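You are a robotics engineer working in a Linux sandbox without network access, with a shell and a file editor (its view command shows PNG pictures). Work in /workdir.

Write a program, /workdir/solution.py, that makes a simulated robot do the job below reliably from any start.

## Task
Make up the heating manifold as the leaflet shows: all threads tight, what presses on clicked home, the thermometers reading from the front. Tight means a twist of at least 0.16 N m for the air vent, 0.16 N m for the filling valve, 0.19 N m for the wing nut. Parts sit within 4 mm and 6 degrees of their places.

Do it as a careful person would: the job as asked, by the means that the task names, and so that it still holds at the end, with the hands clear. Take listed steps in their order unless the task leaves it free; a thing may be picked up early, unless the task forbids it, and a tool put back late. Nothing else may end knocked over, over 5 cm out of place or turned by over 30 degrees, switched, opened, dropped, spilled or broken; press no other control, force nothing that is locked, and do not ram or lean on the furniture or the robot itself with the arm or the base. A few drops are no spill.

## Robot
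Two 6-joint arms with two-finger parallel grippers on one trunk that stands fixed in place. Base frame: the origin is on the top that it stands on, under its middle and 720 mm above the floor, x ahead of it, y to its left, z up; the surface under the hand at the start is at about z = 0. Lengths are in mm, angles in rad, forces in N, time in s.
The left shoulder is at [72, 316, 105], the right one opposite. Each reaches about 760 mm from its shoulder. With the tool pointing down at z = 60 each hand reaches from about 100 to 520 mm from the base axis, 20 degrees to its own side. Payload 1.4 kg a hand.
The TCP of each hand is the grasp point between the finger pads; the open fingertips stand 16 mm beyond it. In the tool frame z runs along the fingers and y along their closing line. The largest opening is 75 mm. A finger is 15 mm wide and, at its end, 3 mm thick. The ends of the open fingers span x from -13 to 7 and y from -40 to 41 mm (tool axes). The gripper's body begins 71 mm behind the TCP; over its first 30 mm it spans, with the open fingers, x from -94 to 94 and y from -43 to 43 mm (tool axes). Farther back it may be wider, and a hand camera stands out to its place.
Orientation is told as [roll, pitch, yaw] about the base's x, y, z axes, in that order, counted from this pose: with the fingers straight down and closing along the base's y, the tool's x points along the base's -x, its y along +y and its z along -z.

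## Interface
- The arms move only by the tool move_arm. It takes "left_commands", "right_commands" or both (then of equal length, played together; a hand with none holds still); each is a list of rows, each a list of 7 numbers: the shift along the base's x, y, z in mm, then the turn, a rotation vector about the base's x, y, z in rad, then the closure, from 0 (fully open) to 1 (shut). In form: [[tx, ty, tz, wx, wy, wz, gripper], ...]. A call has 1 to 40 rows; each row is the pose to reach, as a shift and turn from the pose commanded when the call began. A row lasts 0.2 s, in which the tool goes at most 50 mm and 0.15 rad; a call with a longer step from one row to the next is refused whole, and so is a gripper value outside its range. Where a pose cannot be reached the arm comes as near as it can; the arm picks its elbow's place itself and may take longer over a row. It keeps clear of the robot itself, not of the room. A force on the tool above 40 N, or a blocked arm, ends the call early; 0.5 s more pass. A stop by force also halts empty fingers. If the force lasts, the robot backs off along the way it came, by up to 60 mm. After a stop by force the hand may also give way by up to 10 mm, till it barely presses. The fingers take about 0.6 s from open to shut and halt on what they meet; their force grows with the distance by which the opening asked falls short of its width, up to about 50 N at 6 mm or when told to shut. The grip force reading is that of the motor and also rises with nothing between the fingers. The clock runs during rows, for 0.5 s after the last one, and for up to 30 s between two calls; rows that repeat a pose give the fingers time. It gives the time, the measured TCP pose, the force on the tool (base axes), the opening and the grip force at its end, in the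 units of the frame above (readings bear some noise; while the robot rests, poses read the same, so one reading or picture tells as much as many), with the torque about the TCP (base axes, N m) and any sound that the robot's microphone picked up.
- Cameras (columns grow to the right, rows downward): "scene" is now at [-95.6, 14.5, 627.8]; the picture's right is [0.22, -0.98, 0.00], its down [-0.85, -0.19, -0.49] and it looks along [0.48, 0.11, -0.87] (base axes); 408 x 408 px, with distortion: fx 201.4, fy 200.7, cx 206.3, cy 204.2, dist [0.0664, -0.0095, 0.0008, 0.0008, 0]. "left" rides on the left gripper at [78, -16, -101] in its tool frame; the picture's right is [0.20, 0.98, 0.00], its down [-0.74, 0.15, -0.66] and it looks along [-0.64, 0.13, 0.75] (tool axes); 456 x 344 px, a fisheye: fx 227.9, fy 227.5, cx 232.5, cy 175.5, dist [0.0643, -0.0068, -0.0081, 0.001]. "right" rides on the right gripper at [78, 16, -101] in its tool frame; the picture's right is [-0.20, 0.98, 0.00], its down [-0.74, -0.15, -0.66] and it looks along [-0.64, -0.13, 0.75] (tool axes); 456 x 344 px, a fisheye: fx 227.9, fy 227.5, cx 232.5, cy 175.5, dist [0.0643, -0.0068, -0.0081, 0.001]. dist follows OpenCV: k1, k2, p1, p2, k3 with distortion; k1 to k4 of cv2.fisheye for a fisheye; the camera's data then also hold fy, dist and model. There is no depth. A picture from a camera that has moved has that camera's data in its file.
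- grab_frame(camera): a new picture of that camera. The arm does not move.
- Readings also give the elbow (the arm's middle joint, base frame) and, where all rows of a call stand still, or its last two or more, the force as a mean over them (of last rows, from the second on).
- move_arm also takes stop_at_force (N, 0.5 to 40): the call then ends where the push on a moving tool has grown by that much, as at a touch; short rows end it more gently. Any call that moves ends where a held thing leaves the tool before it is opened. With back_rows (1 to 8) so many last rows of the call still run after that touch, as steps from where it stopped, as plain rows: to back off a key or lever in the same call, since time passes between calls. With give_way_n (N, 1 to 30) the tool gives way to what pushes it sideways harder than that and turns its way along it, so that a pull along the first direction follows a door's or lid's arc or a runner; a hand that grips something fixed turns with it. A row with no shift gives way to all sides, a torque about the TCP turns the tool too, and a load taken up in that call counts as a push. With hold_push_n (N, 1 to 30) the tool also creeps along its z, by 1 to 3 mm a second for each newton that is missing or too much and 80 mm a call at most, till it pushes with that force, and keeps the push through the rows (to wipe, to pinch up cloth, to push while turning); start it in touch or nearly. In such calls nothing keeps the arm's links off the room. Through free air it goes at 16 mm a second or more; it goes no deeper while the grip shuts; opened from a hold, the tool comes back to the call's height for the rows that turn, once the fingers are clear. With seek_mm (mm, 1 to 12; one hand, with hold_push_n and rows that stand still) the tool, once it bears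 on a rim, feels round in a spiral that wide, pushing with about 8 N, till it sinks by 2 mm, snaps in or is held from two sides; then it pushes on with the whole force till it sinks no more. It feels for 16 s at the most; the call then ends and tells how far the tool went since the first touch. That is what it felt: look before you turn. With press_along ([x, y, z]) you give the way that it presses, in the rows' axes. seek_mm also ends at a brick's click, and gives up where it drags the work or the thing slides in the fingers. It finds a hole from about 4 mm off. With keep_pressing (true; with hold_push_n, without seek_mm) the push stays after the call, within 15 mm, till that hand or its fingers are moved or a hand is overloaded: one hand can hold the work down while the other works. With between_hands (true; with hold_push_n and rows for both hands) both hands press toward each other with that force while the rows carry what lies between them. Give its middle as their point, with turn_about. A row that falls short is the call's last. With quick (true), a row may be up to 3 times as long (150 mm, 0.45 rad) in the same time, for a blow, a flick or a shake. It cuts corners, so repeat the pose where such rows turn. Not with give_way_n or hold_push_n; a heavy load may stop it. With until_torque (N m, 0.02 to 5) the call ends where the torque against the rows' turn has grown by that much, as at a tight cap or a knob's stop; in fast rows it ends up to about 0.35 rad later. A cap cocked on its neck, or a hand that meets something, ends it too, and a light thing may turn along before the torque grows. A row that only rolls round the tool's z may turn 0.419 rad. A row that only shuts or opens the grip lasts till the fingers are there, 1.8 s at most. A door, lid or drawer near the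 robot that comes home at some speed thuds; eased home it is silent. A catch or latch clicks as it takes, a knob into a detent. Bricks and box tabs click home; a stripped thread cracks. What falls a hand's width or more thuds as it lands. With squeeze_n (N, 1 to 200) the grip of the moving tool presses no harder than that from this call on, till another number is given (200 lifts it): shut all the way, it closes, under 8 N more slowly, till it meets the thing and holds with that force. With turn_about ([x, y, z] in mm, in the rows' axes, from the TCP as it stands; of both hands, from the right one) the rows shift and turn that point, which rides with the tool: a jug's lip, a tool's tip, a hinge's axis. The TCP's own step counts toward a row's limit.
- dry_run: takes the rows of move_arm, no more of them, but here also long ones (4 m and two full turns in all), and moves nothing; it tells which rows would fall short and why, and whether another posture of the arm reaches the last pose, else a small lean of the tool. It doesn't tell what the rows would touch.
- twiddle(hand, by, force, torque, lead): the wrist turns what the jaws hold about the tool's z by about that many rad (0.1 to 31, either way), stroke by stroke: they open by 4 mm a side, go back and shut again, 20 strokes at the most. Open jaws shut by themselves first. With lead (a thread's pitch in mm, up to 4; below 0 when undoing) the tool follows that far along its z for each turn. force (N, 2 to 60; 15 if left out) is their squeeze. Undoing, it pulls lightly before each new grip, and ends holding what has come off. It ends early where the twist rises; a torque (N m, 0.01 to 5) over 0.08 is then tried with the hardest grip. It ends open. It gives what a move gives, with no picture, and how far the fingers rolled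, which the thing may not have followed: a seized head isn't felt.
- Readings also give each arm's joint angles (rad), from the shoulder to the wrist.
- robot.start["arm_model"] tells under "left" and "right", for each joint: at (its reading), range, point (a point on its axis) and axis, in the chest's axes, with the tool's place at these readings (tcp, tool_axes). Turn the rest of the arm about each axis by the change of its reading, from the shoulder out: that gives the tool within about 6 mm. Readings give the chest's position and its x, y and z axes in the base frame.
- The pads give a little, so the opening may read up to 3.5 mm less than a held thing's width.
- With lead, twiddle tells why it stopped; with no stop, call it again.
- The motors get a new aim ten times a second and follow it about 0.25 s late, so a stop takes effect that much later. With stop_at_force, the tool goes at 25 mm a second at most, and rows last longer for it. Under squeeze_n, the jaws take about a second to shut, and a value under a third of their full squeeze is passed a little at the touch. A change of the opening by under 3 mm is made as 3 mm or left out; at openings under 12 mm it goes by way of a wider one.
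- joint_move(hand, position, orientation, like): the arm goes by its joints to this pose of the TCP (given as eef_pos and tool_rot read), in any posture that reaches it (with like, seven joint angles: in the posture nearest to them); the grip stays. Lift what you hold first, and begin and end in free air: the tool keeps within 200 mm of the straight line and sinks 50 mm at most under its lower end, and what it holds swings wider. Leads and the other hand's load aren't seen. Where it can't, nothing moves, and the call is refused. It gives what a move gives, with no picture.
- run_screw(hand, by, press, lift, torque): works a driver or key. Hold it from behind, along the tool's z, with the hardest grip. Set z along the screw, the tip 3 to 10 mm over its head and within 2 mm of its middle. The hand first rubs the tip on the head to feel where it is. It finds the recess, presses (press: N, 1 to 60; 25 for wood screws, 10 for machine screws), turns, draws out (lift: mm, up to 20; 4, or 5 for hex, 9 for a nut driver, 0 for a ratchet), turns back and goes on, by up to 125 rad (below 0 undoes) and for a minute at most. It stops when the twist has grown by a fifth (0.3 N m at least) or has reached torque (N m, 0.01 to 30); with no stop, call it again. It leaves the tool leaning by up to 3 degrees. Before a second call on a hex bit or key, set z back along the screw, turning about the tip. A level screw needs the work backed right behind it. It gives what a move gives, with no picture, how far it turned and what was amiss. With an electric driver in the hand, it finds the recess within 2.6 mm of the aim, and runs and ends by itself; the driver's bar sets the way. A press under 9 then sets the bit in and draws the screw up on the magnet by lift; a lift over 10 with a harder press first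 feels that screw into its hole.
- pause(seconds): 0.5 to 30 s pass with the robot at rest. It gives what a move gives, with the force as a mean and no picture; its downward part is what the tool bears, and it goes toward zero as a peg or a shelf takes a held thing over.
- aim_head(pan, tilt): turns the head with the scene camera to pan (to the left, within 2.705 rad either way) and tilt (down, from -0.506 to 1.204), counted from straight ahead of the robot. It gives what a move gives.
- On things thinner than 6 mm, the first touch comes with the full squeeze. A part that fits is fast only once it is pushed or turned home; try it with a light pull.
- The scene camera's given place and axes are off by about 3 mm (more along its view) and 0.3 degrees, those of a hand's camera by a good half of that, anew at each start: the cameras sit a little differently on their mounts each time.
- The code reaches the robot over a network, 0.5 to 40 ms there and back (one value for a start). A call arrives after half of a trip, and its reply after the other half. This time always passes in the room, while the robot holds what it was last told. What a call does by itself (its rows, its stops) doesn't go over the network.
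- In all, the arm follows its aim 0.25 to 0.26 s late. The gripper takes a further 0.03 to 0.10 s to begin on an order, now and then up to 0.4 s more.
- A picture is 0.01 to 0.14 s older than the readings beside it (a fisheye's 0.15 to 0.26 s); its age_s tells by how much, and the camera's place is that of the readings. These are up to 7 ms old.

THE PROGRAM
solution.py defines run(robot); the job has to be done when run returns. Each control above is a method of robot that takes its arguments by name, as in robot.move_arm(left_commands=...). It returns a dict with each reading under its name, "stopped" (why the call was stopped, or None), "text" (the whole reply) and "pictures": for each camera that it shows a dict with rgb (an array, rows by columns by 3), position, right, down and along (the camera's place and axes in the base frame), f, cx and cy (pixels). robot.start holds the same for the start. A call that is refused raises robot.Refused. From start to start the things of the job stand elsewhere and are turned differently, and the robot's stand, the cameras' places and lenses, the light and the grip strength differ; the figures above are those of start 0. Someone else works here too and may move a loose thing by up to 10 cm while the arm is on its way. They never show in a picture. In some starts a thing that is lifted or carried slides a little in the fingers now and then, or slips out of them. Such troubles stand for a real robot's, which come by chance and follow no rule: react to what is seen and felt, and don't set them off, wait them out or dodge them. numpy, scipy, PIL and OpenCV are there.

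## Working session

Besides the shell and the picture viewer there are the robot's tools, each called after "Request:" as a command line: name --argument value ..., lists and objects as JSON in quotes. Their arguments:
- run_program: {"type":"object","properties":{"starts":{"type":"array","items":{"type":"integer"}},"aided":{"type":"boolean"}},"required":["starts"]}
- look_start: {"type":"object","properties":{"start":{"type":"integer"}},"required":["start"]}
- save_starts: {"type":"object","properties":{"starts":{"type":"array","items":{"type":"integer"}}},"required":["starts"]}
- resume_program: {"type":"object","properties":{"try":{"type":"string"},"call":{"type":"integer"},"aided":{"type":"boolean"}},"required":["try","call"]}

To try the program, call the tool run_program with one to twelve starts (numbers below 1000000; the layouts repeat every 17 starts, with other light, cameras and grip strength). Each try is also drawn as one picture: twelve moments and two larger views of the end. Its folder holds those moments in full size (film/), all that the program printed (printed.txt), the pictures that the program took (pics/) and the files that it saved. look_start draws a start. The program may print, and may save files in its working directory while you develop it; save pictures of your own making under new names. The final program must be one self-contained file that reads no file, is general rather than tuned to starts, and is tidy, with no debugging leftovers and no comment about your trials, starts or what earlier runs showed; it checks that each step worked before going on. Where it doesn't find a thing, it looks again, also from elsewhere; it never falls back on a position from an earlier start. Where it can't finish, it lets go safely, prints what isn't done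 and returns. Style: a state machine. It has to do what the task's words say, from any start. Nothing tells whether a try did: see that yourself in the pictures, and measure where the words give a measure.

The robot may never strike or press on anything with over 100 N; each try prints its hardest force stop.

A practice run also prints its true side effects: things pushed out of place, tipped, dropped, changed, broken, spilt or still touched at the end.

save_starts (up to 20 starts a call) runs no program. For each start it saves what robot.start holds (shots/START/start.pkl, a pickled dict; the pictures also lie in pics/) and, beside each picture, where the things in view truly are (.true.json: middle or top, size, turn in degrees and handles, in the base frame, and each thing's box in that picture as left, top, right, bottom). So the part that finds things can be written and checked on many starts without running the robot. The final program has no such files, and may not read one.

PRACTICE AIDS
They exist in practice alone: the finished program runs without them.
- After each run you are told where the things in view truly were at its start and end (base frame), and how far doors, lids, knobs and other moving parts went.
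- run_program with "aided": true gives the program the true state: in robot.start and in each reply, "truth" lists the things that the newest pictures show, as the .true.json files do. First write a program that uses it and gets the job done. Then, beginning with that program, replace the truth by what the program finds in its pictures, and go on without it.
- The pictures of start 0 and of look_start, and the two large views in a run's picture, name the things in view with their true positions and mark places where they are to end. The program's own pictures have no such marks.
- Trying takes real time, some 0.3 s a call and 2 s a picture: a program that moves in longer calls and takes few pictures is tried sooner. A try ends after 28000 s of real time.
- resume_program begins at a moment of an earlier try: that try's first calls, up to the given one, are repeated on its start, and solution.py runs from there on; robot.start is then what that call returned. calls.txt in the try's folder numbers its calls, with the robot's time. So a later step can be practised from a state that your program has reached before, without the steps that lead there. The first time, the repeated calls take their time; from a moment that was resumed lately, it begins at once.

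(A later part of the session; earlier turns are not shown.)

```bash
cd /workdir && cat src/h_plan.py
```

```text
# ------------------------------------------------------------------------------------------- planning

HOVER = 45.0
REGRASP_COST = 4.0


class Move:
    """One pick and place: the arm, the part, the number of the grasp and the opening before it.

    stops are the poses in which the part may be set down on the bench; they are None if it goes to its place.
    """

    def __init__(self, arm, part, number, opening, stops, cost):
        self.arm, self.part, self.number, self.opening, self.stops, self.cost = arm, part, number, opening, stops, cost


def load_points(arm):
    return None if arm.load is None else apply(arm.held, arm.load.kind.hull)


def column(arm, T, heights):
    """The postures with the tool at these heights above T."""
    return arm.near_joints(np.array([shift(z=h) @ T for h in heights]))


def posture_cost(arm, T):
    """How awkward it is to work with the tool at T; infinite where the arm can't."""
    q = arm.joints(T)
    room = leeway(q)
    return np.where(room > 0.04, 1.5 * ramp(-room, -0.2, -0.04) ** 2 + ramp(-q[..., 2], -0.85, -0.4) ** 2
                    + 2 * (1 + T[..., 2, 2]), np.inf)


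def bench_cost(kind, T, numbers=slice(None)):
    """For grasps of a part that rests at T: how near the hand comes to the bench, and how lopsided it holds."""
    tools, widths, loose = T @ kind.grasps[numbers], kind.widths[numbers], kind.loose[numbers]
    cost = np.full(len(tools), np.inf)
    suited = np.where(loose, abs(T[2, 2] - kind.rests[-1][2, 2]) < 0.5, np.abs(tools[:, 2, 1]) < (0.55 if kind.round else 0.2))
    index = np.nonzero(suited & (tools[:, 2, 2] < -0.4))[0]
    for width in np.unique(widths[index]):
        some = index[widths[index] == width]
        balls = hand_balls('right', round(min(width + 16, OPEN)))
        height = apply(tools[some], balls[:, :3])[..., 2] - balls[:, 3]
        tips, body = height[:, balls[:, 2] > -12].min(1), height[:, balls[:, 2] <= -12].min(1)
        cost[some] = np.where((tips > 0.5) & (body > 2.5), 2 * ramp(-body, -14, -2.5) ** 2 + ramp(-tips, -3, 0), np.inf)
    return cost + 8 * tools[:, 2, 1] ** 2 + 4.0 * loose


def mount_cost(arm, kind, T):
    """Beyond posture_cost: pressing and turning go best with the wrist above the work, and turning with it wound back."""
    cost = posture_cost(arm, T)
    if kind.joint != 'lay':
        wrist = TOOL * T[..., :2, 2] + (kind.joint == 'press') * TOOL_OFFSET * T[..., :2, 0]
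        cost = cost + (np.linalg.norm(wrist, axis=-1) / 55) ** 4
    if kind.joint == 'screw':
        cost = cost + 0.4 * (SIDE[arm.hand] * arm.joints(T)[..., 5] - LOWEST[5])
    return cost


class Planner:
    """Chooses grasps, places to set a part down on the way, and paths."""

    def __init__(self, room):
        self.room, self.barred = room, []
        self.random = np.random.default_rng(1)
        self.views = self.random.uniform([-1.5, -0.6, 0.6, 0.0, 0.8, -1.9], [1.7, 1.1, 2.3, 1.45, 2.34, 1.9], (24000, 6))

    def route(self, arm, goal, opening, beyond=()):
        """A clear path to the posture goal, or None. The robot's guard has to let it pass, and the postures beyond it."""
        start, load = arm.q, load_points(arm)
        ends = self.room.clearance(arm, np.array([start, goal]), opening, load=load)
        if ends[1] < 0 or leeway(goal) < 0.02:
            return None
        swing = np.array([550, 550, 450, 300, 250, 130]) + (0 if load is None else np.abs(load).max())

        def clear(a, b, ample):
            q = np.linspace(a, b, int(np.abs(b - a) @ swing / 22) + 3)
            gaps, most, slope = (ends, 16.0, 0.04) if ample else (np.minimum(ends, 5), 8.0, 0.015)
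            need = np.min([np.full(len(q), most)] + [gap - 2 + slope * np.abs(q - end) @ swing
                                                     for gap, end in zip(gaps, (start, goal))], 0)
            return all((self.room.clearance(arm, q[k::4], opening, load=load) > need[k::4]).all() for k in (2, 0, 1, 3))

        def lifted(q, height):
            return column(arm, arm.tool(q), [height])[0]

        def trials():
            yield []
            for height in (40, 80, 130, 190):
                up = [lifted(q, max(15.0, height + 70 - arm.tool(q)[2, 3])) for q in (start, goal)]
                yield from ([up[1]], [up[0]], up)
            for _ in range(40):
                up = [lifted(q, self.random.uniform(20, 160)) for q in (start, goal)]
                via = (up[0] + up[1]) / 2 + self.random.normal(0, 1, 6) * (0.35, 0.2, 0.3, 0.3, 0.3, 0.5)
                yield [up[0], via, up[1]]

        refusals = 0
        for ample in (True, False):
            for vias in trials():
                path = [start, *(np.clip(q, LOWEST + 0.05, HIGHEST - 0.05) for q in vias), goal]
                if all(clear(a, b, ample) for a, b in zip(path, path[1:])):
                    if arm.would_pass(path[1:] + list(beyond)):
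                        return path[1:]
                    refusals += 1
                    if refusals > 4:
                        return None
        return None

    def room_cost(self, arm, T, opening, part, width, present):
        """How tight it is for the hand to come down to T, close to this width on the part and go up again.

        It is infinite where the hand would touch anything; present says whether the part is in the open fingers' way.
        """
        q = arm.raised(arm.joints(T), (0, 15, 30, HOVER))
        if any(other is arm and np.abs(posture - q[0]).max() < 0.2 for other, posture in self.barred):
            return np.inf
        gap = self.room.clearance(arm, q, opening, None if present else part, tips=6.0).min()
        if gap < 1 or leeway(q).min() < 0.02 or self.room.clearance(arm, q[:2], width, part, tips=6.0).min() < 0.5:
            return np.inf
        return 3 * ramp(-gap, -7, -1) ** 2

    def best_tool(self, arm, tools, cost, part, width, spares, present=False, most=10):
        """Of these tool poses, each with a cost so far, the one that is best with the room it finds.

        Gives its whole cost, its number and the best opening; that is width and one of the spares, the first if it can.
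        """
        best = np.inf, None, None
        for k in np.argsort(cost)[:most]:
            for rank, opening in enumerate(np.minimum(width + np.array(spares), OPEN)):
                if cost[k] + 0.4 * rank < best[0]:
                    total = cost[k] + 0.4 * rank + self.room_cost(arm, tools[k], opening, part, width, present)
                    best = (total, k, opening) if total < best[0] else best
        return best

    def placing(self, arm, part, targets, grip, width, final, most=24):
        """Of the poses in which the part may be set down with this grasp, the number of the best and its cost."""
        tools = targets @ grip
        cost = mount_cost(arm, part.kind, tools) if final else posture_cost(arm, tools) + 8 * tools[:, 2, 1] ** 2
        cost, k, _ = self.best_tool(arm, tools, cost, part, width, [12], most=most)
        return k, cost

    def stations(self, part, rests):
        """Free places on the bench for the part in each of these ways to rest, with a cost for each."""
        kind, room = part.kind, self.room
        spots = np.array([(x, y, 0.0) for x in range(130, 531, 25) for y in range(-550, 551, 25)])
        reach = np.min([np.linalg.norm(spots[:, :2] - arm_base(hand)[:2], axis=1) for hand in SIDE], 0)
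        gap = np.minimum(room.gap(spots + 20 * EZ, part, 110.0, bench=False), room.from_bars(spots) - 25)
        gap -= kind.size[:2].min() / 2
        keep = (reach > 190) & (reach < 440) & (gap > 22) & room.on_bench(spots)
        spots = spots[keep][np.argsort(-gap[keep])]
        chosen = []
        for spot in spots:
            if all(length(spot - other) > 45 for other in chosen):
                chosen.append(spot)
        poses, costs = [], []
        for rest in rests:
            yaws = [0] if kind.alike and rest is kind.rests[0] else np.arange(12) * pi / 6
            T = np.array([shift(*spot) @ spin(EZ, yaw) @ rest for spot in chosen for yaw in yaws]).reshape(-1, 4, 4)
            hull = apply(T, kind.hull[:24])
            gap = room.gap(hull.reshape(-1, 3), part, 50.0, bench=False).reshape(hull.shape[:2])
            for foot in [arm_base(hand) for hand in SIDE] + [0 * EX]:
                gap = np.minimum(gap, np.linalg.norm(hull[..., :2] - foot[:2], axis=2) - 90)
            gap = np.minimum(gap, room.from_bars(hull) - 30).min(1)
            T, gap = T[gap > 14], gap[gap > 14]
            poses.append(T)
            costs.append(1.5 * ramp(-gap, -50, -14) ** 2 + np.linalg.norm(T[:, :2, 3] - part.pose[:2, 3], axis=1) / 600
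                         + 3.0 * (not kind.round and rest is not kind.rests[0]))
        return poses, np.concatenate(costs)

    def visit_costs(self, kind, poses, families=slice(None)):
        """For each arm, pose (all resting alike) and family of grasps: the cost of working there, were nothing in the way."""
        costs = np.full((len(self.room.arms), len(poses), kind.family.max() + 1), np.inf)
        base = bench_cost(kind, poses[0])
        usable = np.nonzero((base < np.inf) & np.isin(kind.family, np.arange(costs.shape[2])[families]))[0]
        for a, arm in enumerate(self.room.arms):
            cost = posture_cost(arm, poses[:, None] @ kind.grasps[usable]) + base[usable]
            for k, family in enumerate(kind.family[usable]):
                costs[a, :, family] = np.minimum(costs[a, :, family], cost[:, k])
        return costs

    @staticmethod
    def cheapest_way(kind, poses, visits, tolls, mounts, least):
        """The cost and the steps (arm, place, family) from place 0 to the goal (place -1), with least to two stops.

        A part may be stood up leaning a little, that is with the tool placed as for a steeper family.
        """
        steeper = [np.arange(len(kind.steeper))]
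        for _ in kind.leaning_costs[1:]:
            steeper.append(kind.steeper[steeper[-1]])
        steeper, lying = np.array(steeper), poses[:, 2, 2] < 0.7
        extra = np.where(np.outer(lying, kind.leaning_costs), np.inf, kind.leaning_costs)
        leaning = visits[..., steeper] + extra[..., None]
        drops, onward, values = leaning.min(2), [mounts], []
        for _ in range(2):
            values.append((visits + onward[-1][:, None]).min((0, 2)) + tolls)
            onward.append((drops + values[-1][:, None]).min(1))
        totals = [(visits[:, 0] + cost).min() if stops >= least else np.inf for stops, cost in enumerate(onward)]
        steps, place = [], 0
        for stops in range(int(np.argmin(totals)), -1, -1):
            a, family = np.unravel_index(np.argmin(visits[:, place] + onward[stops]), mounts.shape)
            steps.append((a, place, family))
            place = int(np.argmin(drops[a, :, family] + values[stops - 1])) if stops else -1
            steps.append((a, place, steeper[np.argmin(leaning[a, place, :, family]) if stops else 0, family]))
        return min(totals), steps

    def plan(self, part, goal, least=0):
        """The next move on the part's cheapest way to its goal with at least so many stops, or None.

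        The way is first sought as if nothing stood about; then the room at each of its steps is checked.
        """
        kind, arms = part.kind, self.room.arms
        goals, poses, tolls, loose = goal @ kind.turns, part.pose[None], np.array([np.inf]), kind.loose[kind.first]
        mounts = np.full((len(arms), len(loose)), np.inf)
        mounts[:, ~loose] = [mount_cost(arm, kind, goals[:, None] @ kind.grasps[kind.first[~loose]]).min(0) for arm in arms]
        visits, checked, widened = self.visit_costs(kind, poses), {}, False
        for _ in range(500):
            total, steps = self.cheapest_way(kind, poses, visits, tolls, mounts, least)
            if total > REGRASP_COST + 2 and not widened:
                stations, costs = self.stations(part, kind.rests[:1] + kind.rests[1:][-1:])
                start = np.where(loose, visits[:, 0].min(0), 0)
                useful = start <= min(np.sort(start[loose])[:60].max(initial=0), 99)
                visits = np.concatenate([visits] + [self.visit_costs(kind, T, useful) for T in stations if len(T)], 1)
                poses, tolls, widened = np.concatenate([poses] + stations), np.r_[tolls, costs + REGRASP_COST], True
                continue
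            if total == np.inf:
                break
            unchecked = [step for step in steps if step not in checked]
            if not unchecked:
                (a, _, _), (_, place, family) = steps[:2]
                number, opening = checked[steps[0]]
                tools = poses[place] @ kind.grasps[kind.family == family]
                return Move(arms[a], part, number, opening, None if place < 0 else tools @ inverse(kind.grasps[number]), total)
            a, place, family = step = unchecked[0]
            members, width = np.nonzero(kind.family == family)[0], kind.widths[kind.first[family]]
            if place < 0:
                checked[step], mounts[a, family] = self.placing(arms[a], part, goals, kind.grasps[members[0]], width, True)
                continue
            tools = poses[place] @ kind.grasps[members]
            cost = posture_cost(arms[a], tools) + bench_cost(kind, poses[place], members)
            for hand, tool in part.failures * (place == 0):
                alike = np.linalg.norm(tools[:, :3, :3] - tool[:3, :3], axis=(1, 2)) < 0.5
                cost = cost + 3.0 * alike * (hand == arms[a].hand)
            visits[a, place, family], k, opening = self.best_tool(arms[a], tools, cost, part, width, [22, 14], place == 0)
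            checked[step] = None if k is None else (members[k], opening)
        return None

    def viewpoints(self, arm, picture, points):
        """Postures in free air, and for each how well its camera would see each of the points (0 to 1)."""
        T = arm.tool(self.views)
        camera = T @ arm.mount
        keep = (T[:, 2, 3] > 135) & (T[:, 2, 2] < -0.55) & (camera[:, 2, 3] > 190) & (camera[:, 2, 3] < 330)
        q, camera = self.views[keep], camera[keep]
        sweep = Sweep(picture, [])
        sweep.open = cv2.erode(sweep.open.astype(np.uint8), np.ones((11, 11), np.uint8), borderValue=0) > 0
        p = apply(inverse(camera), points).astype(np.float32)
        distance = np.linalg.norm(p, axis=2)
        steep = (camera[:, 2, 3, None] - points[:, 2]) / distance
        return q, sweep.shows(picture.pixels(p)) * ramp(-distance, -440, -310) * ramp(steep, 0.45, 0.65)
```

```bash
cd /workdir && cat src/i_bench.py src/j_hands.py
```

```text
# ------------------------------------------------------------------------------------ looking about


def say(*words):
    print(*words, flush=True)


class Bench:
    """Getting to know the bench: where the plate, the leaflet and the parts are, and how the arms' readings err."""

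    def __init__(self, robot):
        self.robot = robot
        self.arms = [Arm(robot, hand) for hand in SIDE]
        self.room = Room(self.arms)
        self.planner, self.calibration = Planner(self.room), Calibration(self.arms)
        self.plate = Shape(plate_solids(), 4)
        self.sample, self.calibrated, self.trail = {}, False, np.zeros(3)

    def travel(self, arm, goal, opening=None, beyond=()):
        """Takes the arm to a posture by a clear path."""
        for other in self.arms:
            if other is not arm and np.abs(other.q - PARKED).max() > 0.2:
                self.park(other)
        self.come_free(arm)
        width = max(arm.opening if opening is None else opening, arm.width * bool(arm.load))
        path = self.planner.route(arm, goal, width, beyond)
        if path is None:
            raise NoWay(f'the {arm.hand} arm has no clear way')
        arm.follow(path, opening)

    def come_free(self, arm):
        """Lifts the hand out from between things."""
        arm.anchor()
        for _ in range(2):
            if self.room.clearance(arm, arm.q[None], arm.width, load=load_points(arm))[0] < 2 and arm.tool()[2, 3] < 200:
                arm.rise(22)

    def hover(self, arm, T, height, opening=None):
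        """Takes the tool to this height over T; a place that can't be come at is barred from further plans."""
        q = arm.joints(T)
        try:
            self.travel(arm, arm.raised(q, [height])[0], opening, [q])
        except Trouble:
            self.planner.barred.append((arm, q))
            raise

    def park(self, arm):
        self.come_free(arm)
        path = self.planner.route(arm, PARKED, arm.width)
        arm.follow(path or self.way_up(arm) + [PARKED], rest=0)

    @staticmethod
    def way_up(arm):
        """A way straight up and back from wherever the arm is, to above everything."""
        path = list(column(arm, arm.tool(), [40, 90]))
        return path + [np.r_[path[-1][0], PARKED[1:5], path[-1][5]]]

    def clear_the_view(self):
        for arm in self.arms:
            arm.anchor()
            arm.follow(self.way_up(arm) + [PARKED], OPEN, rest=0)

    def head_sweep(self, pan, bodies):
        self.robot.aim_head(pan=pan, tilt=1.0)
        self.robot.pause(seconds=0.5)
        return Sweep(Picture(self.robot.grab_frame(camera='scene')['pictures']['scene']), bodies)

    def find_fixture(self, sweep, shape, key, colour, spread, spans, support=0.7):
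        camera, yaws = inverse(sweep.picture.pose), np.arange(-0.4, 0.41, 0.05)
        guesses = sweep.guesses(shape.skin(600), np.eye(4), key, colour, yaws, self.room.on_bench, 8, 4, 30)
        fits = [fit_edges(sweep.picture, shape, camera @ T, information(spread, camera[:3, :3]), spans=spans) for T in guesses]
        fit = max(fits, key=lambda fit: fit.support * fit.count, default=None)
        if fit is None or fit.support < support:
            return None
        T = sweep.picture.pose @ fit.pose
        return Body(shape, shift(*T[:2, 3]) @ spin(EZ, heading(T[:3, 0])))

    def find_fixtures(self):
        """Finds the plate, the leaflet and the bars with the head's camera."""
        room = self.room
        for pan in (0.0, 0.5, -0.5, 0.25, -0.25):
            sweep = self.head_sweep(pan, room.bodies())
            room.plate = room.plate or self.find_fixture(sweep, self.plate, (-BAR_X, 60, PLATE_TOP), BLUE,
                                                         [15, 15, 2, 0.005, 0.005, 0.1], (5, 3, 2, 1.5))
            room.leaflet = room.leaflet or self.find_fixture(sweep, LEAFLET, (10, 0, 17), WHITE,
                                                             [25, 25, 2, 0.005, 0.02, 0.1], (10, 7, 5, 3, 2))
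            if room.plate and room.leaflet:
                sweep.hide(in_camera(sweep.picture, room.bodies()))
                for kind in self.missing(['red bar', 'blue bar']):
                    room.add(sweep.parts(kind, room.on_bench, room.bodies(), 2)[:1])
                if not self.missing(['red bar', 'blue bar']):
                    return
        if not (room.plate and room.leaflet):
            raise Trouble('the plate or the leaflet is not to be seen')

    def missing(self, names=KINDS, merit=0.2):
        return [KINDS[name] for name in names
                if sum(part.kind.name == name and part.merit > merit for part in self.room.parts) < KINDS[name].count]

    def tour(self, arm, postures):
        """Pictures from these postures, taken in a short round; those that can't be reached are left out."""
        postures = list(postures)
        while postures:
            k = int(np.argmin([(np.abs(q - arm.q) * (2.5, 2, 2, 1, 1, 1)).max() for q in postures]))
            try:
                self.travel(arm, postures.pop(k), OPEN)
            except Trouble:
                continue
            yield arm.look()

    def free_views(self, arm, postures):
        return self.room.clearance(arm, postures, OPEN) > 18

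    def calibrate(self, arm):
        """Looks at the plate from several sides and fits the error of the arm's readings to what is seen."""
        room, pictures, found = self.room, [], 0
        self.sample[arm] = arm.look()
        points = apply(room.plate.pose, [(x, y, PLATE_TOP) for x in (-70, 0, 70) for y in (-110, 0, 110)])
        postures, sight = self.planner.viewpoints(arm, self.sample[arm], points)
        postures = postures[np.argsort(-sight.sum(1))[:160]]
        weights = np.array([2, 2, 2, 1, 1, 0.7])
        for picture in self.tour(arm, spread_out(postures[self.free_views(arm, postures)] * weights, 7) / weights):
            pictures.append(picture)
            found += self.sight_plate(picture, wide=found < 3)
        if found < 3:
            raise Trouble(f'the {arm.hand} camera does not make out the plate')
        arm.find_mount(pictures)
        self.recalibrate()
        return pictures

    def sight_plate(self, picture, wide):
        """Adds a sighting of the plate to the calibration; wide allows for a camera pose that is still rough."""
        room = self.room
        picture.update()
        T = inverse(picture.pose) @ room.plate.pose
        starts = [spin(axis, 0.06) @ T for axis in (EX, -EX, EY, -EY)] * wide + [T]
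        others = picture.hand + in_camera(picture, room.bodies(room.plate)) * (not wide)
        fits = [fit_edges(picture, self.plate, S, information([20] * 3 + [0.1] * 3), others, anchor=T,
                          spans=(20, 14, 10, 6, 4, 2.5, 2)) for S in starts]
        fit = max(fits, key=lambda fit: fit.count)
        if fit.support < 0.7 or fit.count < 120:
            return False
        self.calibration.sightings.append((picture, fit))
        self.recalibrate()
        return True

    def recalibrate(self):
        """Refits the arms' errors to all that they have seen before the work began, and moves the parts to suit."""
        if not self.calibrated:
            self.calibration.landmarks = [(apply(part.rest, part.kind.middle)[2], part.views)
                                          for part in self.room.parts if len(part.views) > 1]
            self.calibration.solve(self.room.plate.pose)
        for part in self.room.parts:
            if part.picture is not None and part.picture.arm is not None:
                part.picture.update()
                part.pose = part.picture.pose @ part.fit.pose
                part.pose = part.settled(part.picture.pose[:3, 3], self.room.floor(part.middle))

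    def cells(self, on_plate=False):
        """A grid of points over the part of the bench on which loose parts may lie, or over the plate."""
        p = np.array([(x, y, 15.0) for x in range(90, 760, 40) for y in range(-700, 701, 40)])
        near = self.room.plate.shape.distance(apply(inverse(self.room.plate.pose), p)) < 12
        return p[self.room.on_bench(p) & (near == on_plate)]

    def scan(self, arm, points, kinds, enough=lambda: False, on_plate=False, most=9):
        """Looks at those of the points that are on the arm's side, from as few postures as will do, and takes in the parts."""
        points = points[points[:, 1] * SIDE[arm.hand] < 30]
        if not len(points) or enough():
            return
        postures, sight = self.planner.viewpoints(arm, self.sample[arm], points)
        sight *= self.planner.random.uniform(0.8, 1, (len(sight), 1))
        chosen, seen = [], np.zeros(len(points))
        while len(chosen) < most:
            gain = np.maximum(sight - seen, 0).sum(1)
            k = int(np.argmax(gain))
            if gain[k] < max(0.3, 0.012 * len(points)):
                break
            if self.free_views(arm, postures[k:k + 1])[0]:
                chosen.append(postures[k])
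                seen = np.maximum(seen, np.minimum(1.4 * sight[k], 1))
            sight[k] = 0
        for picture in self.tour(arm, chosen):
            self.take_in(picture, kinds, on_plate)
            if enough():
                return

    def take_in(self, picture, kinds, on_plate=False):
        """Adds the parts of these kinds that the picture shows to what is known."""
        picture.update()
        room, eye = self.room, picture.pose[:3, 3]
        fixed = [body for body in room.bodies() if body.kind is None or body.kind not in kinds or body.place is not None]
        sweep = Sweep(picture, [body for body in fixed if not (on_plate and body is room.plate)])
        for kind in kinds:
            found = sweep.parts(kind, lambda p: room.on_bench(p) & (np.linalg.norm(p - eye, axis=1) < 450), fixed,
                                kind.count + 1, PLATE_TOP * on_plate)
            room.add(found)
            sure = [part for part in found if part.merit > 0.45 and part in room.parts]
            fixed = fixed + sure
            sweep.hide(in_camera(picture, sure))
        self.recalibrate()

    def take_stock(self):
        """Finds everything on the bench, and looks again for what is missing."""
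        kinds = list(KINDS.values())
        self.clear_the_view()
        self.find_fixtures()
        for arm in self.arms:
            for picture in self.calibrate(arm):
                self.take_in(picture, kinds)
            self.scan(arm, self.cells(), kinds)
        self.calibrated = True
        for arm in 2 * self.arms[::-1]:
            self.room.keep_best()
            log('missing', [kind.name for kind in self.missing(merit=0.35)])
            self.scan(arm, self.cells(), self.missing(merit=0.35), lambda: not self.missing(merit=0.35))
        self.room.keep_best()

    def look_for(self, kind, near):
        """Seeks a loose part: first round the point near, then all over the bench, and last on the plate."""
        def found():
            return any(part.merit > 0.33 for part in self.room.loose(kind))

        cells = self.cells()
        arms = sorted(self.arms, key=lambda arm: length(arm_base(arm.hand) - near))
        for points, on_plate in ((cells[np.linalg.norm(cells - near, axis=1) < 170], False), (cells, False),
                                 (self.cells(True), True)):
            for arm in arms:
                self.scan(arm, points, [kind], found, on_plate)
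        self.room.keep_best()


# ------------------------------------------------------------------------------------- handling parts

PAD = np.array([0.0, 0.0, 8.0])
GRASP_SLACK, REST_SLACK = np.array([1.8, 1.8, 2, 0.06, 0.06, 0.05]), np.array([4, 4, 2, 0.03, 0.03, 0.1])
WIDE_SPANS, NARROW_SPANS = (14, 9, 6, 4, 2.5, 2), (6, 4, 2.5, 2)


def dial_upright(part, picture, T):
    """The pose T of a part; that of a thermometer is turned to suit its dial, if the picture shows that clearly."""
    if not part.kind.dial:
        return T
    turned, clarity = dial_heading(picture, T)
    log('   dial', clarity, 'turn', difference(turned, T)[5])
    part.dial_read |= clarity > 0.45
    return turned if clarity > 0.45 else T


class Handling(Bench):
    """Taking parts up and setting them down, guided by the hand's camera."""

    def remeasure(self, part, picture, spans, reaches=()):
        """Fits a part anew where it is thought to lie, or else within one of these reaches of that.

        Says whether it is there, or may be, being hidden.
        """
        kind, bodies = part.kind, self.room.bodies(part)
        others = picture.hand + in_camera(picture, bodies)

        def quality(found):
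            return found.fit.support * colour_share(picture, kind, found.fit.pose, others)[0] * (found.fit.count > 14)

        best = first = Sweep(picture, None).measure(kind, part.pose, others, spans)
        hidden = colour_share(picture, kind, inverse(picture.pose) @ part.pose, others)[1] < 0.45
        for reach, enough in zip(reaches, (0.3, 0.3) if len(kind.rests) == 1 else (0.7, 0.3)):
            if quality(best) < enough and not hidden:
                rivals = Sweep(picture, bodies).parts(kind, lambda p: np.linalg.norm((p - part.middle)[:, :2], axis=1) < reach,
                                                      bodies, 3, self.room.floor(part.middle), 2 + reach / 50)
                best = max([best] + rivals, key=lambda f: quality(f) * math.sqrt(f.fit.count) * (1.15 if f is first else 1))
        log('   remeasure', kind.name, 'q', quality(best), 'first', quality(first), 'hidden', hidden, 'n', best.fit.count, 'moved', difference(best.pose, part.pose))
        if quality(best) < 0.3:
            return hidden
        part.pose, part.picture = dial_upright(part, picture, best.pose), None
        if not kind.round and part.rest is not kind.rests[0]:
            part.pose = part.settled(picture.pose[:3, 3], self.room.floor(part.middle))
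        return True

    def locate(self, part, picture):
        """Measures a part and its loose neighbours in a picture from close by; says whether it may be there."""
        for other in self.room.loose():
            if other is not part and length(other.middle - part.middle) < 110:
                self.remeasure(other, picture, (9, 6, 4, 2.5, 2))
        return self.remeasure(part, picture, WIDE_SPANS, (35, 140) if part.place is None else ())

    def forget(self, part, near):
        """Gives up a part that is not where it was thought to be; it is to be sought near this point."""
        self.room.parts.remove(part)
        self.trail = near
        if part.place is not None:
            part.place.part, part.place = None, None

    def take_hold(self, move):
        """Closes the fingers on the move's part."""
        arm, part, kind = move.arm, move.part, move.part.kind
        grasps, width = kind.grasps[kind.family == kind.family[move.number]], kind.widths[move.number]
        planned = part.pose @ kind.grasps[move.number]

        def nearest_grasp():
            grip = min(grasps, key=lambda G: length((part.pose @ G - planned)[:3, :3]))
            if kind.round or part.rest is kind.rests[0]:
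                return grip
            tips = apply(part.pose @ grip, hand_balls(arm.hand, round(width))[:, :3])[:, 2].min() - self.room.floor(part.middle)
            return grip @ shift(z=np.clip(tips - 0.8, 0, 3))

        self.hover(arm, planned, HOVER, move.opening)
        if not self.locate(part, arm.look()) and not self.room.doubted(part):
            self.room.phantoms.append(part)
            self.forget(part, part.middle)
            raise Trouble(f'the {kind.name} is not where it was')
        goal = part.pose @ nearest_grasp()
        if length(difference(goal, planned) / np.repeat([16, 0.3], 3)) > 1:
            raise Trouble(f'the {kind.name} lies otherwise than thought')
        arm.approach(goal, PAD, GRASP_SLACK, 7)
        self.remeasure(part, arm.look(), NARROW_SPANS)
        grip = nearest_grasp()
        goal = part.pose @ grip
        miss = arm.steer(goal, PAD, GRASP_SLACK)
        above = arm.lower(apply(goal, PAD)[2], PAD)
        off = difference(inverse(arm.tool()) @ goal, np.eye(4))
        arm.grip(0)
        log('  grip', kind.name, 'above', above, 'off', off, 'width', arm.width, 'of', width, 'loose', kind.loose[move.number])
        arm.firm = not kind.loose[move.number]
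        if not (width - 6 if arm.firm else 4) < arm.width < width + 4:
            part.failures.append((arm.hand, goal))
            arm.grip(move.opening)
            arm.rise(HOVER)
            raise Trouble(f'the fingers did not close on the {kind.name} as they should')
        part.picture, part.views = None, []
        arm.load, arm.held = part, shift(off[0], 0, off[2]) @ spin(EY, off[4]) @ inverse(grip)

    def measure_hold(self, arm, picture):
        """Measures how a firmly held load sits in the fingers, allowing that it has slid."""
        if arm.width < 3:
            raise Trouble(f'the {arm.load.kind.name} has slipped out of the fingers')
        if not arm.firm:
            return
        kind, to_camera = arm.load.kind, inverse(arm.mount)
        others = picture.hand + in_camera(picture, self.room.bodies())

        def fitted(T, give, spans):
            lever = apply(to_camera, PAD) - T[:3, 3]
            prior = information([give, 0.5, give, 0.012, give / 35, 0.012], to_camera[:3, :3], lever)
            twist = np.r_[0, 0, 0, T[:3, 2]] * 0.1 * (kind.joint == 'screw' and not kind.round)
            return fit_edges(picture, kind.shape, T, np.linalg.inv(np.linalg.inv(prior) + np.outer(twist, twist)), others, spans=spans)

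        fit = first = fitted(to_camera @ arm.held, 1.5, (10, 7, 4, 2.5, 2))
        if fit.support < 0.65:
            slides = [shift(x, 0, z) @ shift(*PAD) @ spin(EY, turn) @ shift(*-PAD)
                      for turn in (0, -0.3, 0.3) for x in (0, -8, 8) for z in (-6, 0, 7, 14)]
            fits = sorted((fitted(to_camera @ slide @ arm.held, 6, (14, 9, 5)) for slide in slides), key=lambda f: -f.count)
            fits = [fit] + [fitted(f.pose, 3, (7, 4, 2.5, 2)) for f in fits[:6]]
            fit = max(fits, key=lambda f: f.support ** 2 * f.count * (1.5 if f is first else 1))
        log('   hold', kind.name, 'sup', fit.support, 'first', first.support, 'n', fit.count, 'moved', difference(arm.mount @ fit.pose, arm.held), 'w', arm.width)
        if fit.support > (0.45 if fit is first else 0.6):
            arm.held = arm.mount @ inverse(picture.pose) @ dial_upright(arm.load, picture, picture.pose @ fit.pose)

    def carry(self, arm, targets, final, height):
        """Takes the load to this height over the best of the targets, and gives the number of that."""
        for _ in range(4):
            k, _ = self.planner.placing(arm, arm.load, targets, inverse(arm.held), arm.width, final, 60)
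            if k is None:
                break
            try:
                self.hover(arm, targets[k] @ inverse(arm.held), height)
                return k
            except NoWay:
                continue
        raise NoWay(f'there is no room to set the {arm.load.kind.name} down')

    @staticmethod
    def let_go(arm, T):
        """Opens the fingers on a part that rests at T, and leaves it."""
        arm.load.pose, arm.load = T, None
        arm.grip(arm.width + 16)
        arm.rise(HOVER)

    def lay_down(self, arm, stops):
        """Sets the load down on the bench in one of these poses, or near one."""
        part, random = arm.load, self.planner.random
        stops = np.array([shift(z=-apply(T, part.shape.corners)[:, 2].min()) @ T for T in stops])
        try:
            k = self.carry(arm, stops, False, 30)
        except NoWay:
            steps = random.uniform(-1, 1, (60, 6)) * (12, 12, 0, 0, 0, 0.15)
            stops = np.array([nudged(stops[random.integers(len(stops))], step) for step in steps])
            k = self.carry(arm, stops, False, 30)
        self.measure_hold(arm, arm.look())
        goal, point = stops[k] @ inverse(arm.held), arm.held[:3, 3]
        arm.approach(goal, point, REST_SLACK, 8)
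        miss = arm.steer(goal, point, REST_SLACK)
        lowest = min(apply(arm.held, part.shape.corners), key=arm.tool()[2, :3].dot)
        above = arm.lower(-2.0, lowest)
        log('  set down', part.kind.name, 'miss', miss, 'above', above, 'F', arm.push, 'lean', angle_between(stops[k][:3, 2], EZ))
        part.pose, part.failures = arm.tool() @ arm.held, []
        self.let_go(arm, part.settled(part.middle + EZ))
        self.locate(part, arm.look())
```

```bash
cd /workdir && cat src/k_join.py src/l_job.py
```

```text
# -------------------------------------------------------------------------------------- joining parts

STROKE = np.array([spin(EZ, -0.1 * k) for k in range(45)])
STRAINED, TIGHT = 0.36, 0.6


def upright(T):
    return shift(*T[:3, 3]) @ spin(EZ, heading(T[:3, 0]))


class Joining(Handling):
    """Fitting parts to the manifold."""

    def __init__(self, robot):
        super().__init__(robot)
        self.built = None, None

    def manifold(self):
        """The shape of the plate with all that sits on it."""
        plate, mounted = self.room.plate, self.room.mounted()
        key = [part.pose.tobytes() for part in mounted]
        if key != self.built[0]:
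            self.built = key, Shape([solid for body in [plate] + mounted
                                     for solid in moved(body.shape.solids, inverse(plate.pose) @ body.pose)], 4)
        return self.built[1]

    def shift_manifold(self, T):
        """Takes note that the plate lies at T."""
        step = shift(z=-T[2, 3]) @ upright(T) @ inverse(self.room.plate.pose)
        log('   SHIFT', difference(step @ self.room.plate.pose, self.room.plate.pose))
        for body in [self.room.plate] + self.room.mounted():
            body.pose = step @ body.pose

    def find_manifold(self):
        """Looks with the head's camera whether the plate has been moved."""
        for arm in self.arms:
            self.park(arm)
        covered = any(part.kind.name == 'blue bar' for part in self.room.mounted())
        key = (-BAR_X, 140, BAR_Z + BLOCK_TOP) if covered else (-BAR_X, 60, PLATE_TOP)
        found = self.find_fixture(self.head_sweep(0.0, []), self.manifold(), key, BLUE, [15, 15, 2, 0.005, 0.005, 0.1],
                                  (5, 3, 2, 1.5), 0.55)
        if found is not None and length(difference(found.pose, self.room.plate.pose) / np.repeat([8, 0.04], 3)) > 1:
            self.shift_manifold(found.pose)

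    def sight_place(self, picture, place):
        """Where the picture shows this place to be, in the frame of the arm's readings; None if it can't be made out."""
        room, arm = self.room, picture.arm
        hand = picture.hand + ([] if arm.load is None else [(arm.load.shape, inverse(arm.mount) @ arm.held)])
        others = hand + in_camera(picture, [body for body in room.bodies(room.plate) if body.place is None])
        T = inverse(picture.pose) @ room.plate.pose
        starts = [T] + [T @ shift(*step) for step in np.vstack([np.eye(3), -np.eye(3)]) * 7]
        prior = information([5] * 3 + [0.015] * 3, lever=-T[:3, 3])
        fit = fit_widely(picture, self.manifold(), starts, prior, others, WIDE_SPANS, T, 0.7)
        off = difference(picture.pose @ fit.pose, room.plate.pose)
        log('   manifold sup', fit.support, 'n', fit.count, 'off', off)
        if fit.support < 0.45 or fit.count < 60:
            return None
        if fit.support > 0.6 and fit.count > 150 and (length(off[:2]) > 6 or abs(off[5]) > 0.025):
            self.shift_manifold(picture.pose @ fit.pose)
        if place.base is None:
            return picture.pose @ fit.pose @ place.local
        bar = place.base.part
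        T = fit.pose @ inverse(room.plate.pose) @ bar.pose
        around = hand + [(body.shape, T @ inverse(bar.pose) @ body.pose) for body in room.bodies(bar)]
        prior = information([1.5, 1.5, 0.4, 0.002, 0.01, 0.006], T[:3, :3])
        fit = fit_edges(picture, bar.shape, T, prior, around, spans=(4, 2.5, 2))
        log('   base sup', fit.support, 'n', fit.count, 'off', difference(inverse(T) @ fit.pose, np.eye(4)))
        return picture.pose @ (fit.pose if fit.support > 0.5 else T) @ place.local

    def sight_seat(self, arm, place):
        """Takes a picture and measures the load and its seat in it."""
        picture = arm.look()
        self.measure_hold(arm, picture)
        seen = self.sight_place(picture, place)
        if seen is None and place.seen is None:
            raise Unseen('the manifold cannot be made out')
        place.seen = place.seen if seen is None else seen @ place.turn
        log('   SEEN', difference(arm.tool() @ arm.held, place.seen), 'view', heading(picture.pose[:3, 2]) - heading(self.room.plate.pose[:3, 0]))

    @staticmethod
    def above(arm, place):
        """How far the load is above its seat."""
        return (arm.tool() @ arm.held - place.seen)[2, 3]

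    def entered(self, arm, place):
        """Looks whether the load has gone onto its seat, rather than resting on the rim."""
        self.sight_seat(arm, place)
        return self.above(arm, place) < (4 if place.kind.joint == 'lay' else place.kind.entry - 2.5)

    def put_on(self, arm, place):
        """Brings the load over its seat and lowers it on, feeling for the way where it lands on the rim."""
        kind, place.seen, arm.heard = place.kind, None, ''
        place.turn = kind.turns[self.carry(arm, place.pose(self.room.plate) @ kind.turns, True, kind.entry + 22)]
        slack = np.array([0.5, 0.5, 2, 0.025, 0.025, 0.5 if len(kind.turns) > 2 else 0.012 if kind.dial else 0.008])

        def over_rim(aside=(0, 0)):
            return shift(*aside, kind.entry - 1) @ place.seen @ inverse(arm.held)

        def lower():
            foot = arm.held[:3, 3]
            if kind.entry < 10 or arm.lower(place.seen[2, 3] + kind.entry - 9, foot) < 4:
                arm.lower(place.seen[2, 3] - 2, foot)
            log('  lowered', difference(arm.tool() @ arm.held, place.seen), 'F', arm.push)

        self.sight_seat(arm, place)
        arm.approach(over_rim(), arm.held[:3, 3], slack, 9)
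        for attempt in range(6):
            aside = 1.2 * (attempt > 1) * np.array([cos(2.4 * attempt), sin(2.4 * attempt)])
            for _ in range(3):
                self.sight_seat(arm, place)
                start = arm.correction(over_rim(aside), arm.held[:3, 3], slack)[1]
                miss = arm.steer(over_rim(aside), arm.held[:3, 3], slack)
                log('  steered', miss, 'from', start)
                if length(miss[:2]) < 1.2 and length(start[:2]) < 4:
                    break
            lower()
            if self.entered(arm, place):
                return
            miss = (place.seen - arm.tool() @ arm.held)[:2, 3]
            if length(miss) < 5:
                arm.scrub(arm.held[:3, 3], 2.0 + 0.3 * attempt, 0.015 * (len(kind.turns) < 3 and not kind.dial), heading(miss))
                lower()
                if self.entered(arm, place):
                    return
            arm.rise(max(kind.entry + 9 - self.above(arm, place), 6))
        raise Trouble(f'the {kind.name} does not go onto its place')

    def press_home(self, arm, place):
        """Presses the load till it snaps; says whether it is home."""
        for most in (28, 32, 35):
            if arm.snapped():
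                break
            arm.bear_down(arm.held[:3, 3], most)
            if not self.entered(arm, place) and not arm.snapped():
                place.part.place = place.part = None
                raise Trouble(f'the {place.kind.name} sits on the rim')
        return arm.snapped()

    def strokes(self, arm, T, grips):
        """For a part at T and each grasp: the postures of a clockwise stroke, and how many of them can be reached."""
        q = arm.joints((T @ STROKE)[None] @ grips[:, None])
        smooth = np.abs(np.diff(q, axis=1, prepend=q[:, :1])).max(2) < 0.4
        return q, np.cumprod((leeway(q) > 0.06) & (q[..., 2] > 0.5) & smooth, 1).sum(1)

    def clear_part(self, arm, part, q, opening):
        """How many of these postures, from the first on, leave the hand clear of all but the part."""
        return int(np.cumprod(self.room.clearance(arm, q, opening, part) > 1.5).sum())

    def stroke(self, arm, T, push, pace):
        """Turns the load, which stands at T, clockwise as far as the wrist goes, pace at a time, or till it is tight.

        Gives the angle, and whether it has come tight.
        """
        grip = inverse(T) @ arm.tool()
        (q,), (count,) = self.strokes(arm, T, grip[None])
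        limit, point = 0.1 * (self.clear_part(arm, arm.load, q[:count], arm.width) - 1), apply(inverse(grip), 10 * EZ)
        angle, strained, rec = 0.0, 0, []
        while angle < limit and strained < 4 and not (strained > 1 and arm.twist > TIGHT):
            end = min(limit, angle + (0.04 if strained else pace))
            tools = np.array([T @ spin(EZ, -a) @ grip for a in np.linspace(angle, end, math.ceil((end - angle) / 0.11) + 1)])
            q = arm.joints(tools)
            ways = np.tanh(np.diff(q, axis=0) / (0.04 * (end - angle) / (len(q) - 1)))
            arm.send([arm.aim_for(p, way) + arm.lead(p, -push * EZ, point) for p, way in zip(q[1:], ways)], rest=1)
            angle, lag = end, difference(arm.tool(), tools[-1])[5]
            strained = strained + 1 if arm.twist > STRAINED or lag > 0.06 else 0
            rec.append('%d/%d' % (lag * 1000, arm.twist * 100))
        log('   stroke', angle, 'of', limit, 'lag/M', ' '.join(rec), 'w', arm.width, arm.heard)
        tight = strained > 3 or strained > 1 and arm.twist > TIGHT
        arm.send([arm.aim_for(arm.q, 0)], rest=2)
        return angle, tight

    def wind_back(self, arm, T):
        """Lets go of the load, which stands at T, turns the hand back and takes hold of it again."""
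        part, kind, old = arm.load, arm.load.kind, inverse(T) @ arm.tool()
        usable = np.nonzero(~kind.loose & (kind.grasps[:, 2, 2] < -0.85))[0]
        grips, opening = kind.grasps[usable], min(kind.size[:2].max() + 24, OPEN)
        q, count = self.strokes(arm, T, grips)
        merit = (np.minimum(count, 38) - 30 * (1 + grips[:, 2, 2]) - 8 * np.ptp(q[:, :25, :3], axis=1).sum(1)
                 - 14 * (kind.widths[usable] < kind.widths[0]) - 50 * (count < 5))
        for k in np.argsort(-merit)[:12]:
            back = (heading(grips[k][:3, 1]) - heading(old[:3, 1]) + 0.8) % (2 * pi) - 0.8
            rest = difference(spin(EZ, -back) @ grips[k], old)
            path = arm.joints(np.array([shift(z=min(8, 60 * t)) @ T @ spin(EZ, t * back) @ nudged(old, t * rest)
                                        for t in np.linspace(0, 1, 14)[1:]]))
            if leeway(path).min() > 0 and self.clear_part(arm, part, np.r_[path, q[k, :1]], opening) > len(path):
                break
        else:
            raise Trouble(f'there is no room to turn the {kind.name}')
        arm.load, part.pose = None, T
        arm.grip(opening)
        arm.follow(path)
        arm.steer(T @ grips[k], PAD, GRASP_SLACK, 4)
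        arm.lower(apply(T @ grips[k], PAD)[2], PAD)
        arm.grip(0)
        log('   regrip back %.2f tilt %.2f' % (back, math.acos(-grips[k][2, 2])), difference(arm.tool(), T @ grips[k]), 'w', arm.width)
        if abs(arm.width - kind.widths[usable[k]] + 1) > 5:
            raise Trouble(f'the fingers did not close on the {kind.name} as they should')
        arm.load, arm.held = part, inverse(arm.tool()) @ T

    def screw_home(self, arm, place):
        """Turns the load, stroke by stroke, till it is tight; says whether it is."""
        def standing():
            T = upright(arm.tool() @ arm.held)
            return shift(*(place.seen - T)[:2, 3]) @ T

        total, low = 0.0, 0.0
        for number in range(40):
            height = self.above(arm, place)
            pace = 0.7 if height > 4 and number else 0.3 if place.kind.round else 0.2
            angle, tight = self.stroke(arm, standing(), 6 if number < 2 else 2, pace)
            if not self.entered(arm, place) and number == 0:
                place.part.place = place.part = None
                raise Trouble(f'the {place.kind.name} sits on the rim')
            total, low = total + angle, low + angle * (height < 2)
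            log('   turned', total, 'above', self.above(arm, place), 'tight', tight)
            if tight and self.above(arm, place) < 3 or low > 25:
                return tight
            self.wind_back(arm, standing())
        return False

    def measure_seated(self, part, picture):
        """How a part that has been left on the manifold lies, relative to its place; None if it isn't made out there."""
        room, place = self.room, part.place
        seen = self.sight_place(picture, place)
        seen = inverse(picture.pose) @ (place.seen if seen is None else seen @ place.turn)
        to_camera = seen @ inverse(place.pose(room.plate) @ place.turn)
        others = picture.hand + [(body.shape, to_camera @ body.pose) for body in room.bodies(part)]
        starts = [to_camera @ shift(z=z) @ part.pose for z in (0, 4, place.kind.entry)]
        fit = fit_widely(picture, part.shape, starts, information([3, 3, 3, 0.05, 0.05, 0.05]), others, (8, 5, 3, 2, 2))
        T = inverse(picture.pose @ seen) @ dial_upright(part, picture, picture.pose @ fit.pose)
        log('   seated', part.kind.name, 'sup', fit.support, 'n', fit.count, 'off', difference(place.turn @ T, place.turn))
        return T if fit.support > 0.4 and fit.count > 10 else None


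# --------------------------------------------------------------------------------------------- the job

MOST_TRIES, MOST_SETBACKS = 14, 90


class Job(Joining):
    """The state machine. Each state is a method that gives the next one; any Trouble leads to recover.

    survey -> clear -> choose -> pick -> offer -> fasten -> check -> choose ... -> finish
    A part that is in the way, or can't be fitted as it lies, goes by set_down; one that is not found is sought in search.
    """

    def __init__(self, robot):
        super().__init__(robot)
        self.places = leaflet_places()
        self.place = self.move = self.trouble = None
        self.setbacks, self.in_a_row, self.shifts, self.searched = 0, 0, 0, False

    def run(self, state=None):
        state = state or self.survey
        while state is not None:
            try:
                log('STATE', state.__name__)
                state = state()
            except (Trouble, self.robot.Refused) as trouble:
                say('trouble:', trouble)
                log('TROUBLE', trouble)
                self.trouble, self.setbacks, self.in_a_row = trouble, self.setbacks + 1, self.in_a_row + 1
                state = self.recover if self.setbacks < MOST_SETBACKS and self.in_a_row < 8 else self.finish

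    def survey(self):
        self.take_stock()
        return self.clear

    def clear(self):
        """Moves parts away from where the bars will overhang the plate."""
        room = self.room
        for part in room.loose() * (not room.mounted()):
            margin = 8 if 'bar' in part.kind.name or part.kind is self.places[0].kind else 32
            if part.merit > 0.2 and self.shifts < 10 and room.from_bars(apply(part.pose, part.kind.hull)).min() < margin:
                self.place = next(place for place in self.places if place.kind is part.kind)
                self.move, self.shifts = self.planner.plan(part, self.place.pose(room.plate), 1), self.shifts + 1
                log('CLEAR', part.kind.name, part.middle, self.move and self.move.cost)
                if self.move is not None:
                    return self.pick
        return self.choose

    def choose(self):
        """Takes up the leaflet's next step and plans the next move for it."""
        room = self.room
        place = next((place for place in self.places if not place.done and place.tries < MOST_TRIES), None)
        if place is None or place.base is not None and not place.base.done:
            return self.finish
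        if place is not self.place:
            self.planner.barred, self.searched = [], False
        self.place, self.in_a_row = place, 0
        place.tries += 1
        parts = [place.part] if place.part else sorted(room.loose(place.kind), key=lambda part: -part.merit)
        parts = [part for part in parts if part.merit > 0.2] or parts[:self.searched]
        self.move = None
        for part in sorted(parts, key=lambda part: length(part.middle - room.plate.pose[:3, 3]) - 400 * min(part.merit, 0.5)):
            move = self.planner.plan(part, place.pose(room.plate))
            if move is not None and (self.move is None or move.cost < self.move.cost):
                self.move = move
            if self.move is not None and self.move.cost < REGRASP_COST + 2:
                break
        if self.move is not None:
            m = self.move
            log('PLAN', place.label, m.part.middle, 'merit', m.part.merit, m.arm.hand, 'cost', m.cost, 'final', m.stops is None, 'tilt', angle_between((m.part.pose @ m.part.kind.grasps[m.number])[:3, 2], -EZ))
            return self.pick
        log('NO PLAN', place.label, [part.middle for part in parts])
        self.planner.barred = []
        for part in parts:
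            if part.place is None:
                self.forget(part, part.middle)
        return self.search

    def search(self):
        self.look_for(self.place.kind, self.trail)
        self.searched = True
        self.place.tries += 2 * (not self.room.loose(self.place.kind))
        return self.choose

    def pick(self):
        arm, part = self.move.arm, self.move.part
        self.take_hold(self.move)
        self.in_a_row = 0
        if part.place is not None:
            arm.heard = ''
            self.sight_seat(arm, self.place)
            return self.fasten
        arm.rise(HOVER)
        self.measure_hold(arm, arm.look())
        return self.offer if self.move.stops is None else self.set_down

    def set_down(self):
        self.lay_down(self.move.arm, self.move.stops)
        return self.clear

    def offer(self):
        self.put_on(self.move.arm, self.place)
        self.place.part, self.move.part.place = self.move.part, self.place
        return self.fasten

    def fasten(self):
        arm, place = self.move.arm, self.place
        if place.kind.joint == 'lay':
            place.fast = True
        else:
            place.fast = self.press_home(arm, place) if place.kind.joint == 'press' else self.screw_home(arm, place)
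        self.let_go(arm, self.left_at(arm))
        return self.check

    def left_at(self, arm):
        """Where the load stands on its place."""
        place = self.place
        turn = heading((inverse(place.seen) @ arm.tool() @ arm.held)[:3, 0]) * (place.kind.joint == 'screw')
        return shift(z=max(0, self.above(arm, place)) * (not place.fast)) @ place.pose(self.room.plate) @ place.turn @ spin(EZ, turn)

    def check(self):
        """Looks at the part that has just been left on the manifold, and decides whether the step is done."""
        place, part = self.place, self.place.part
        seat = place.pose(self.room.plate) @ place.turn
        T = self.measure_seated(part, self.move.arm.look())
        if T is not None and place.kind.joint == 'lay':
            place.fast = length(T[:3, 3]) < 4.5 and angle_between(T[:3, 2], EZ) < 0.1
        if place.fast:
            place.done = True
            if T is not None and not place.kind.round:
                part.pose = seat @ shift(*T[:2, 3] * ('bar' in place.label)) @ spin(EZ, heading(T[:3, 0]))
            say('done:', place.label)
            log('DONE', place.label)
        elif T is None:
            self.forget(part, part.middle)
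        else:
            part.pose = seat @ T
            if place.kind.joint == 'lay' or T[2, 3] > place.kind.entry - 2:
                part.place = place.part = None
            place.tries += 2
        return self.choose

    def recover(self):
        """Frees the arms after a setback, and goes on from what the hand then holds."""
        for arm in self.arms:
            part, place = arm.load, self.place
            if part is not None and part.place is not None:
                if self.above(arm, place) < place.kind.entry - 1 or arm.width < 3:
                    place.fast = arm.snapped()
                    part.pose, arm.load = self.left_at(arm), None
                else:
                    part.place = place.part = None
            if arm.load is None and place is not None and place.part is not None and arm is self.move.arm and not place.done:
                arm.back_off(HOVER, max(arm.opening, place.kind.widths[0] + 16))
                return self.check
            if arm.adrift:
                arm.back_off(30, 0 if arm.load else max(arm.opening, arm.width + 16))
            if arm.load is not None and arm.width < 3:
                self.forget(part, arm.tool()[:3, 3])
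                arm.load = None
        if not self.calibrated:
            return self.survey
        if isinstance(self.trouble, Unseen):
            self.planner.barred.append((self.move.arm, self.move.arm.q))
            self.find_manifold()
        if self.move is None or self.move.arm.load is None:
            return self.clear
        if self.move.stops is None and self.in_a_row < 2 and not isinstance(self.trouble, NoWay):
            return self.offer
        self.move.stops = self.refuges(self.move.part)
        return self.set_down

    def refuges(self, part):
        """Poses on the bench in which the load would lie as it did when it was taken up."""
        T = part.settled(part.middle + EZ)
        stops = self.planner.stations(part, [shift(*-T[:2, 3]) @ T])[0][0]
        if self.in_a_row > 3:
            self.planner.barred = []
        return np.r_[stops, T[None]] if self.room.from_bars(T[:3, 3]) > 40 else stops

    def finish(self):
        """Takes the hands clear, with nothing in them, and says what is not done."""
        for arm in self.arms:
            try:
                if arm.load is not None and arm.load.place is None:
                    self.lay_down(arm, self.refuges(arm.load))
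                elif arm.load is not None or arm.adrift:
                    arm.load = None
                    arm.back_off(HOVER, arm.width + 16)
                self.park(arm)
            except (Trouble, self.robot.Refused) as trouble:
                say('trouble:', trouble)
        undone = [place.label for place in self.places if not place.done]
        say('not done: ' + ', '.join(undone) if undone else 'the manifold is made up')


def run(robot):
    Job(robot).run()
```

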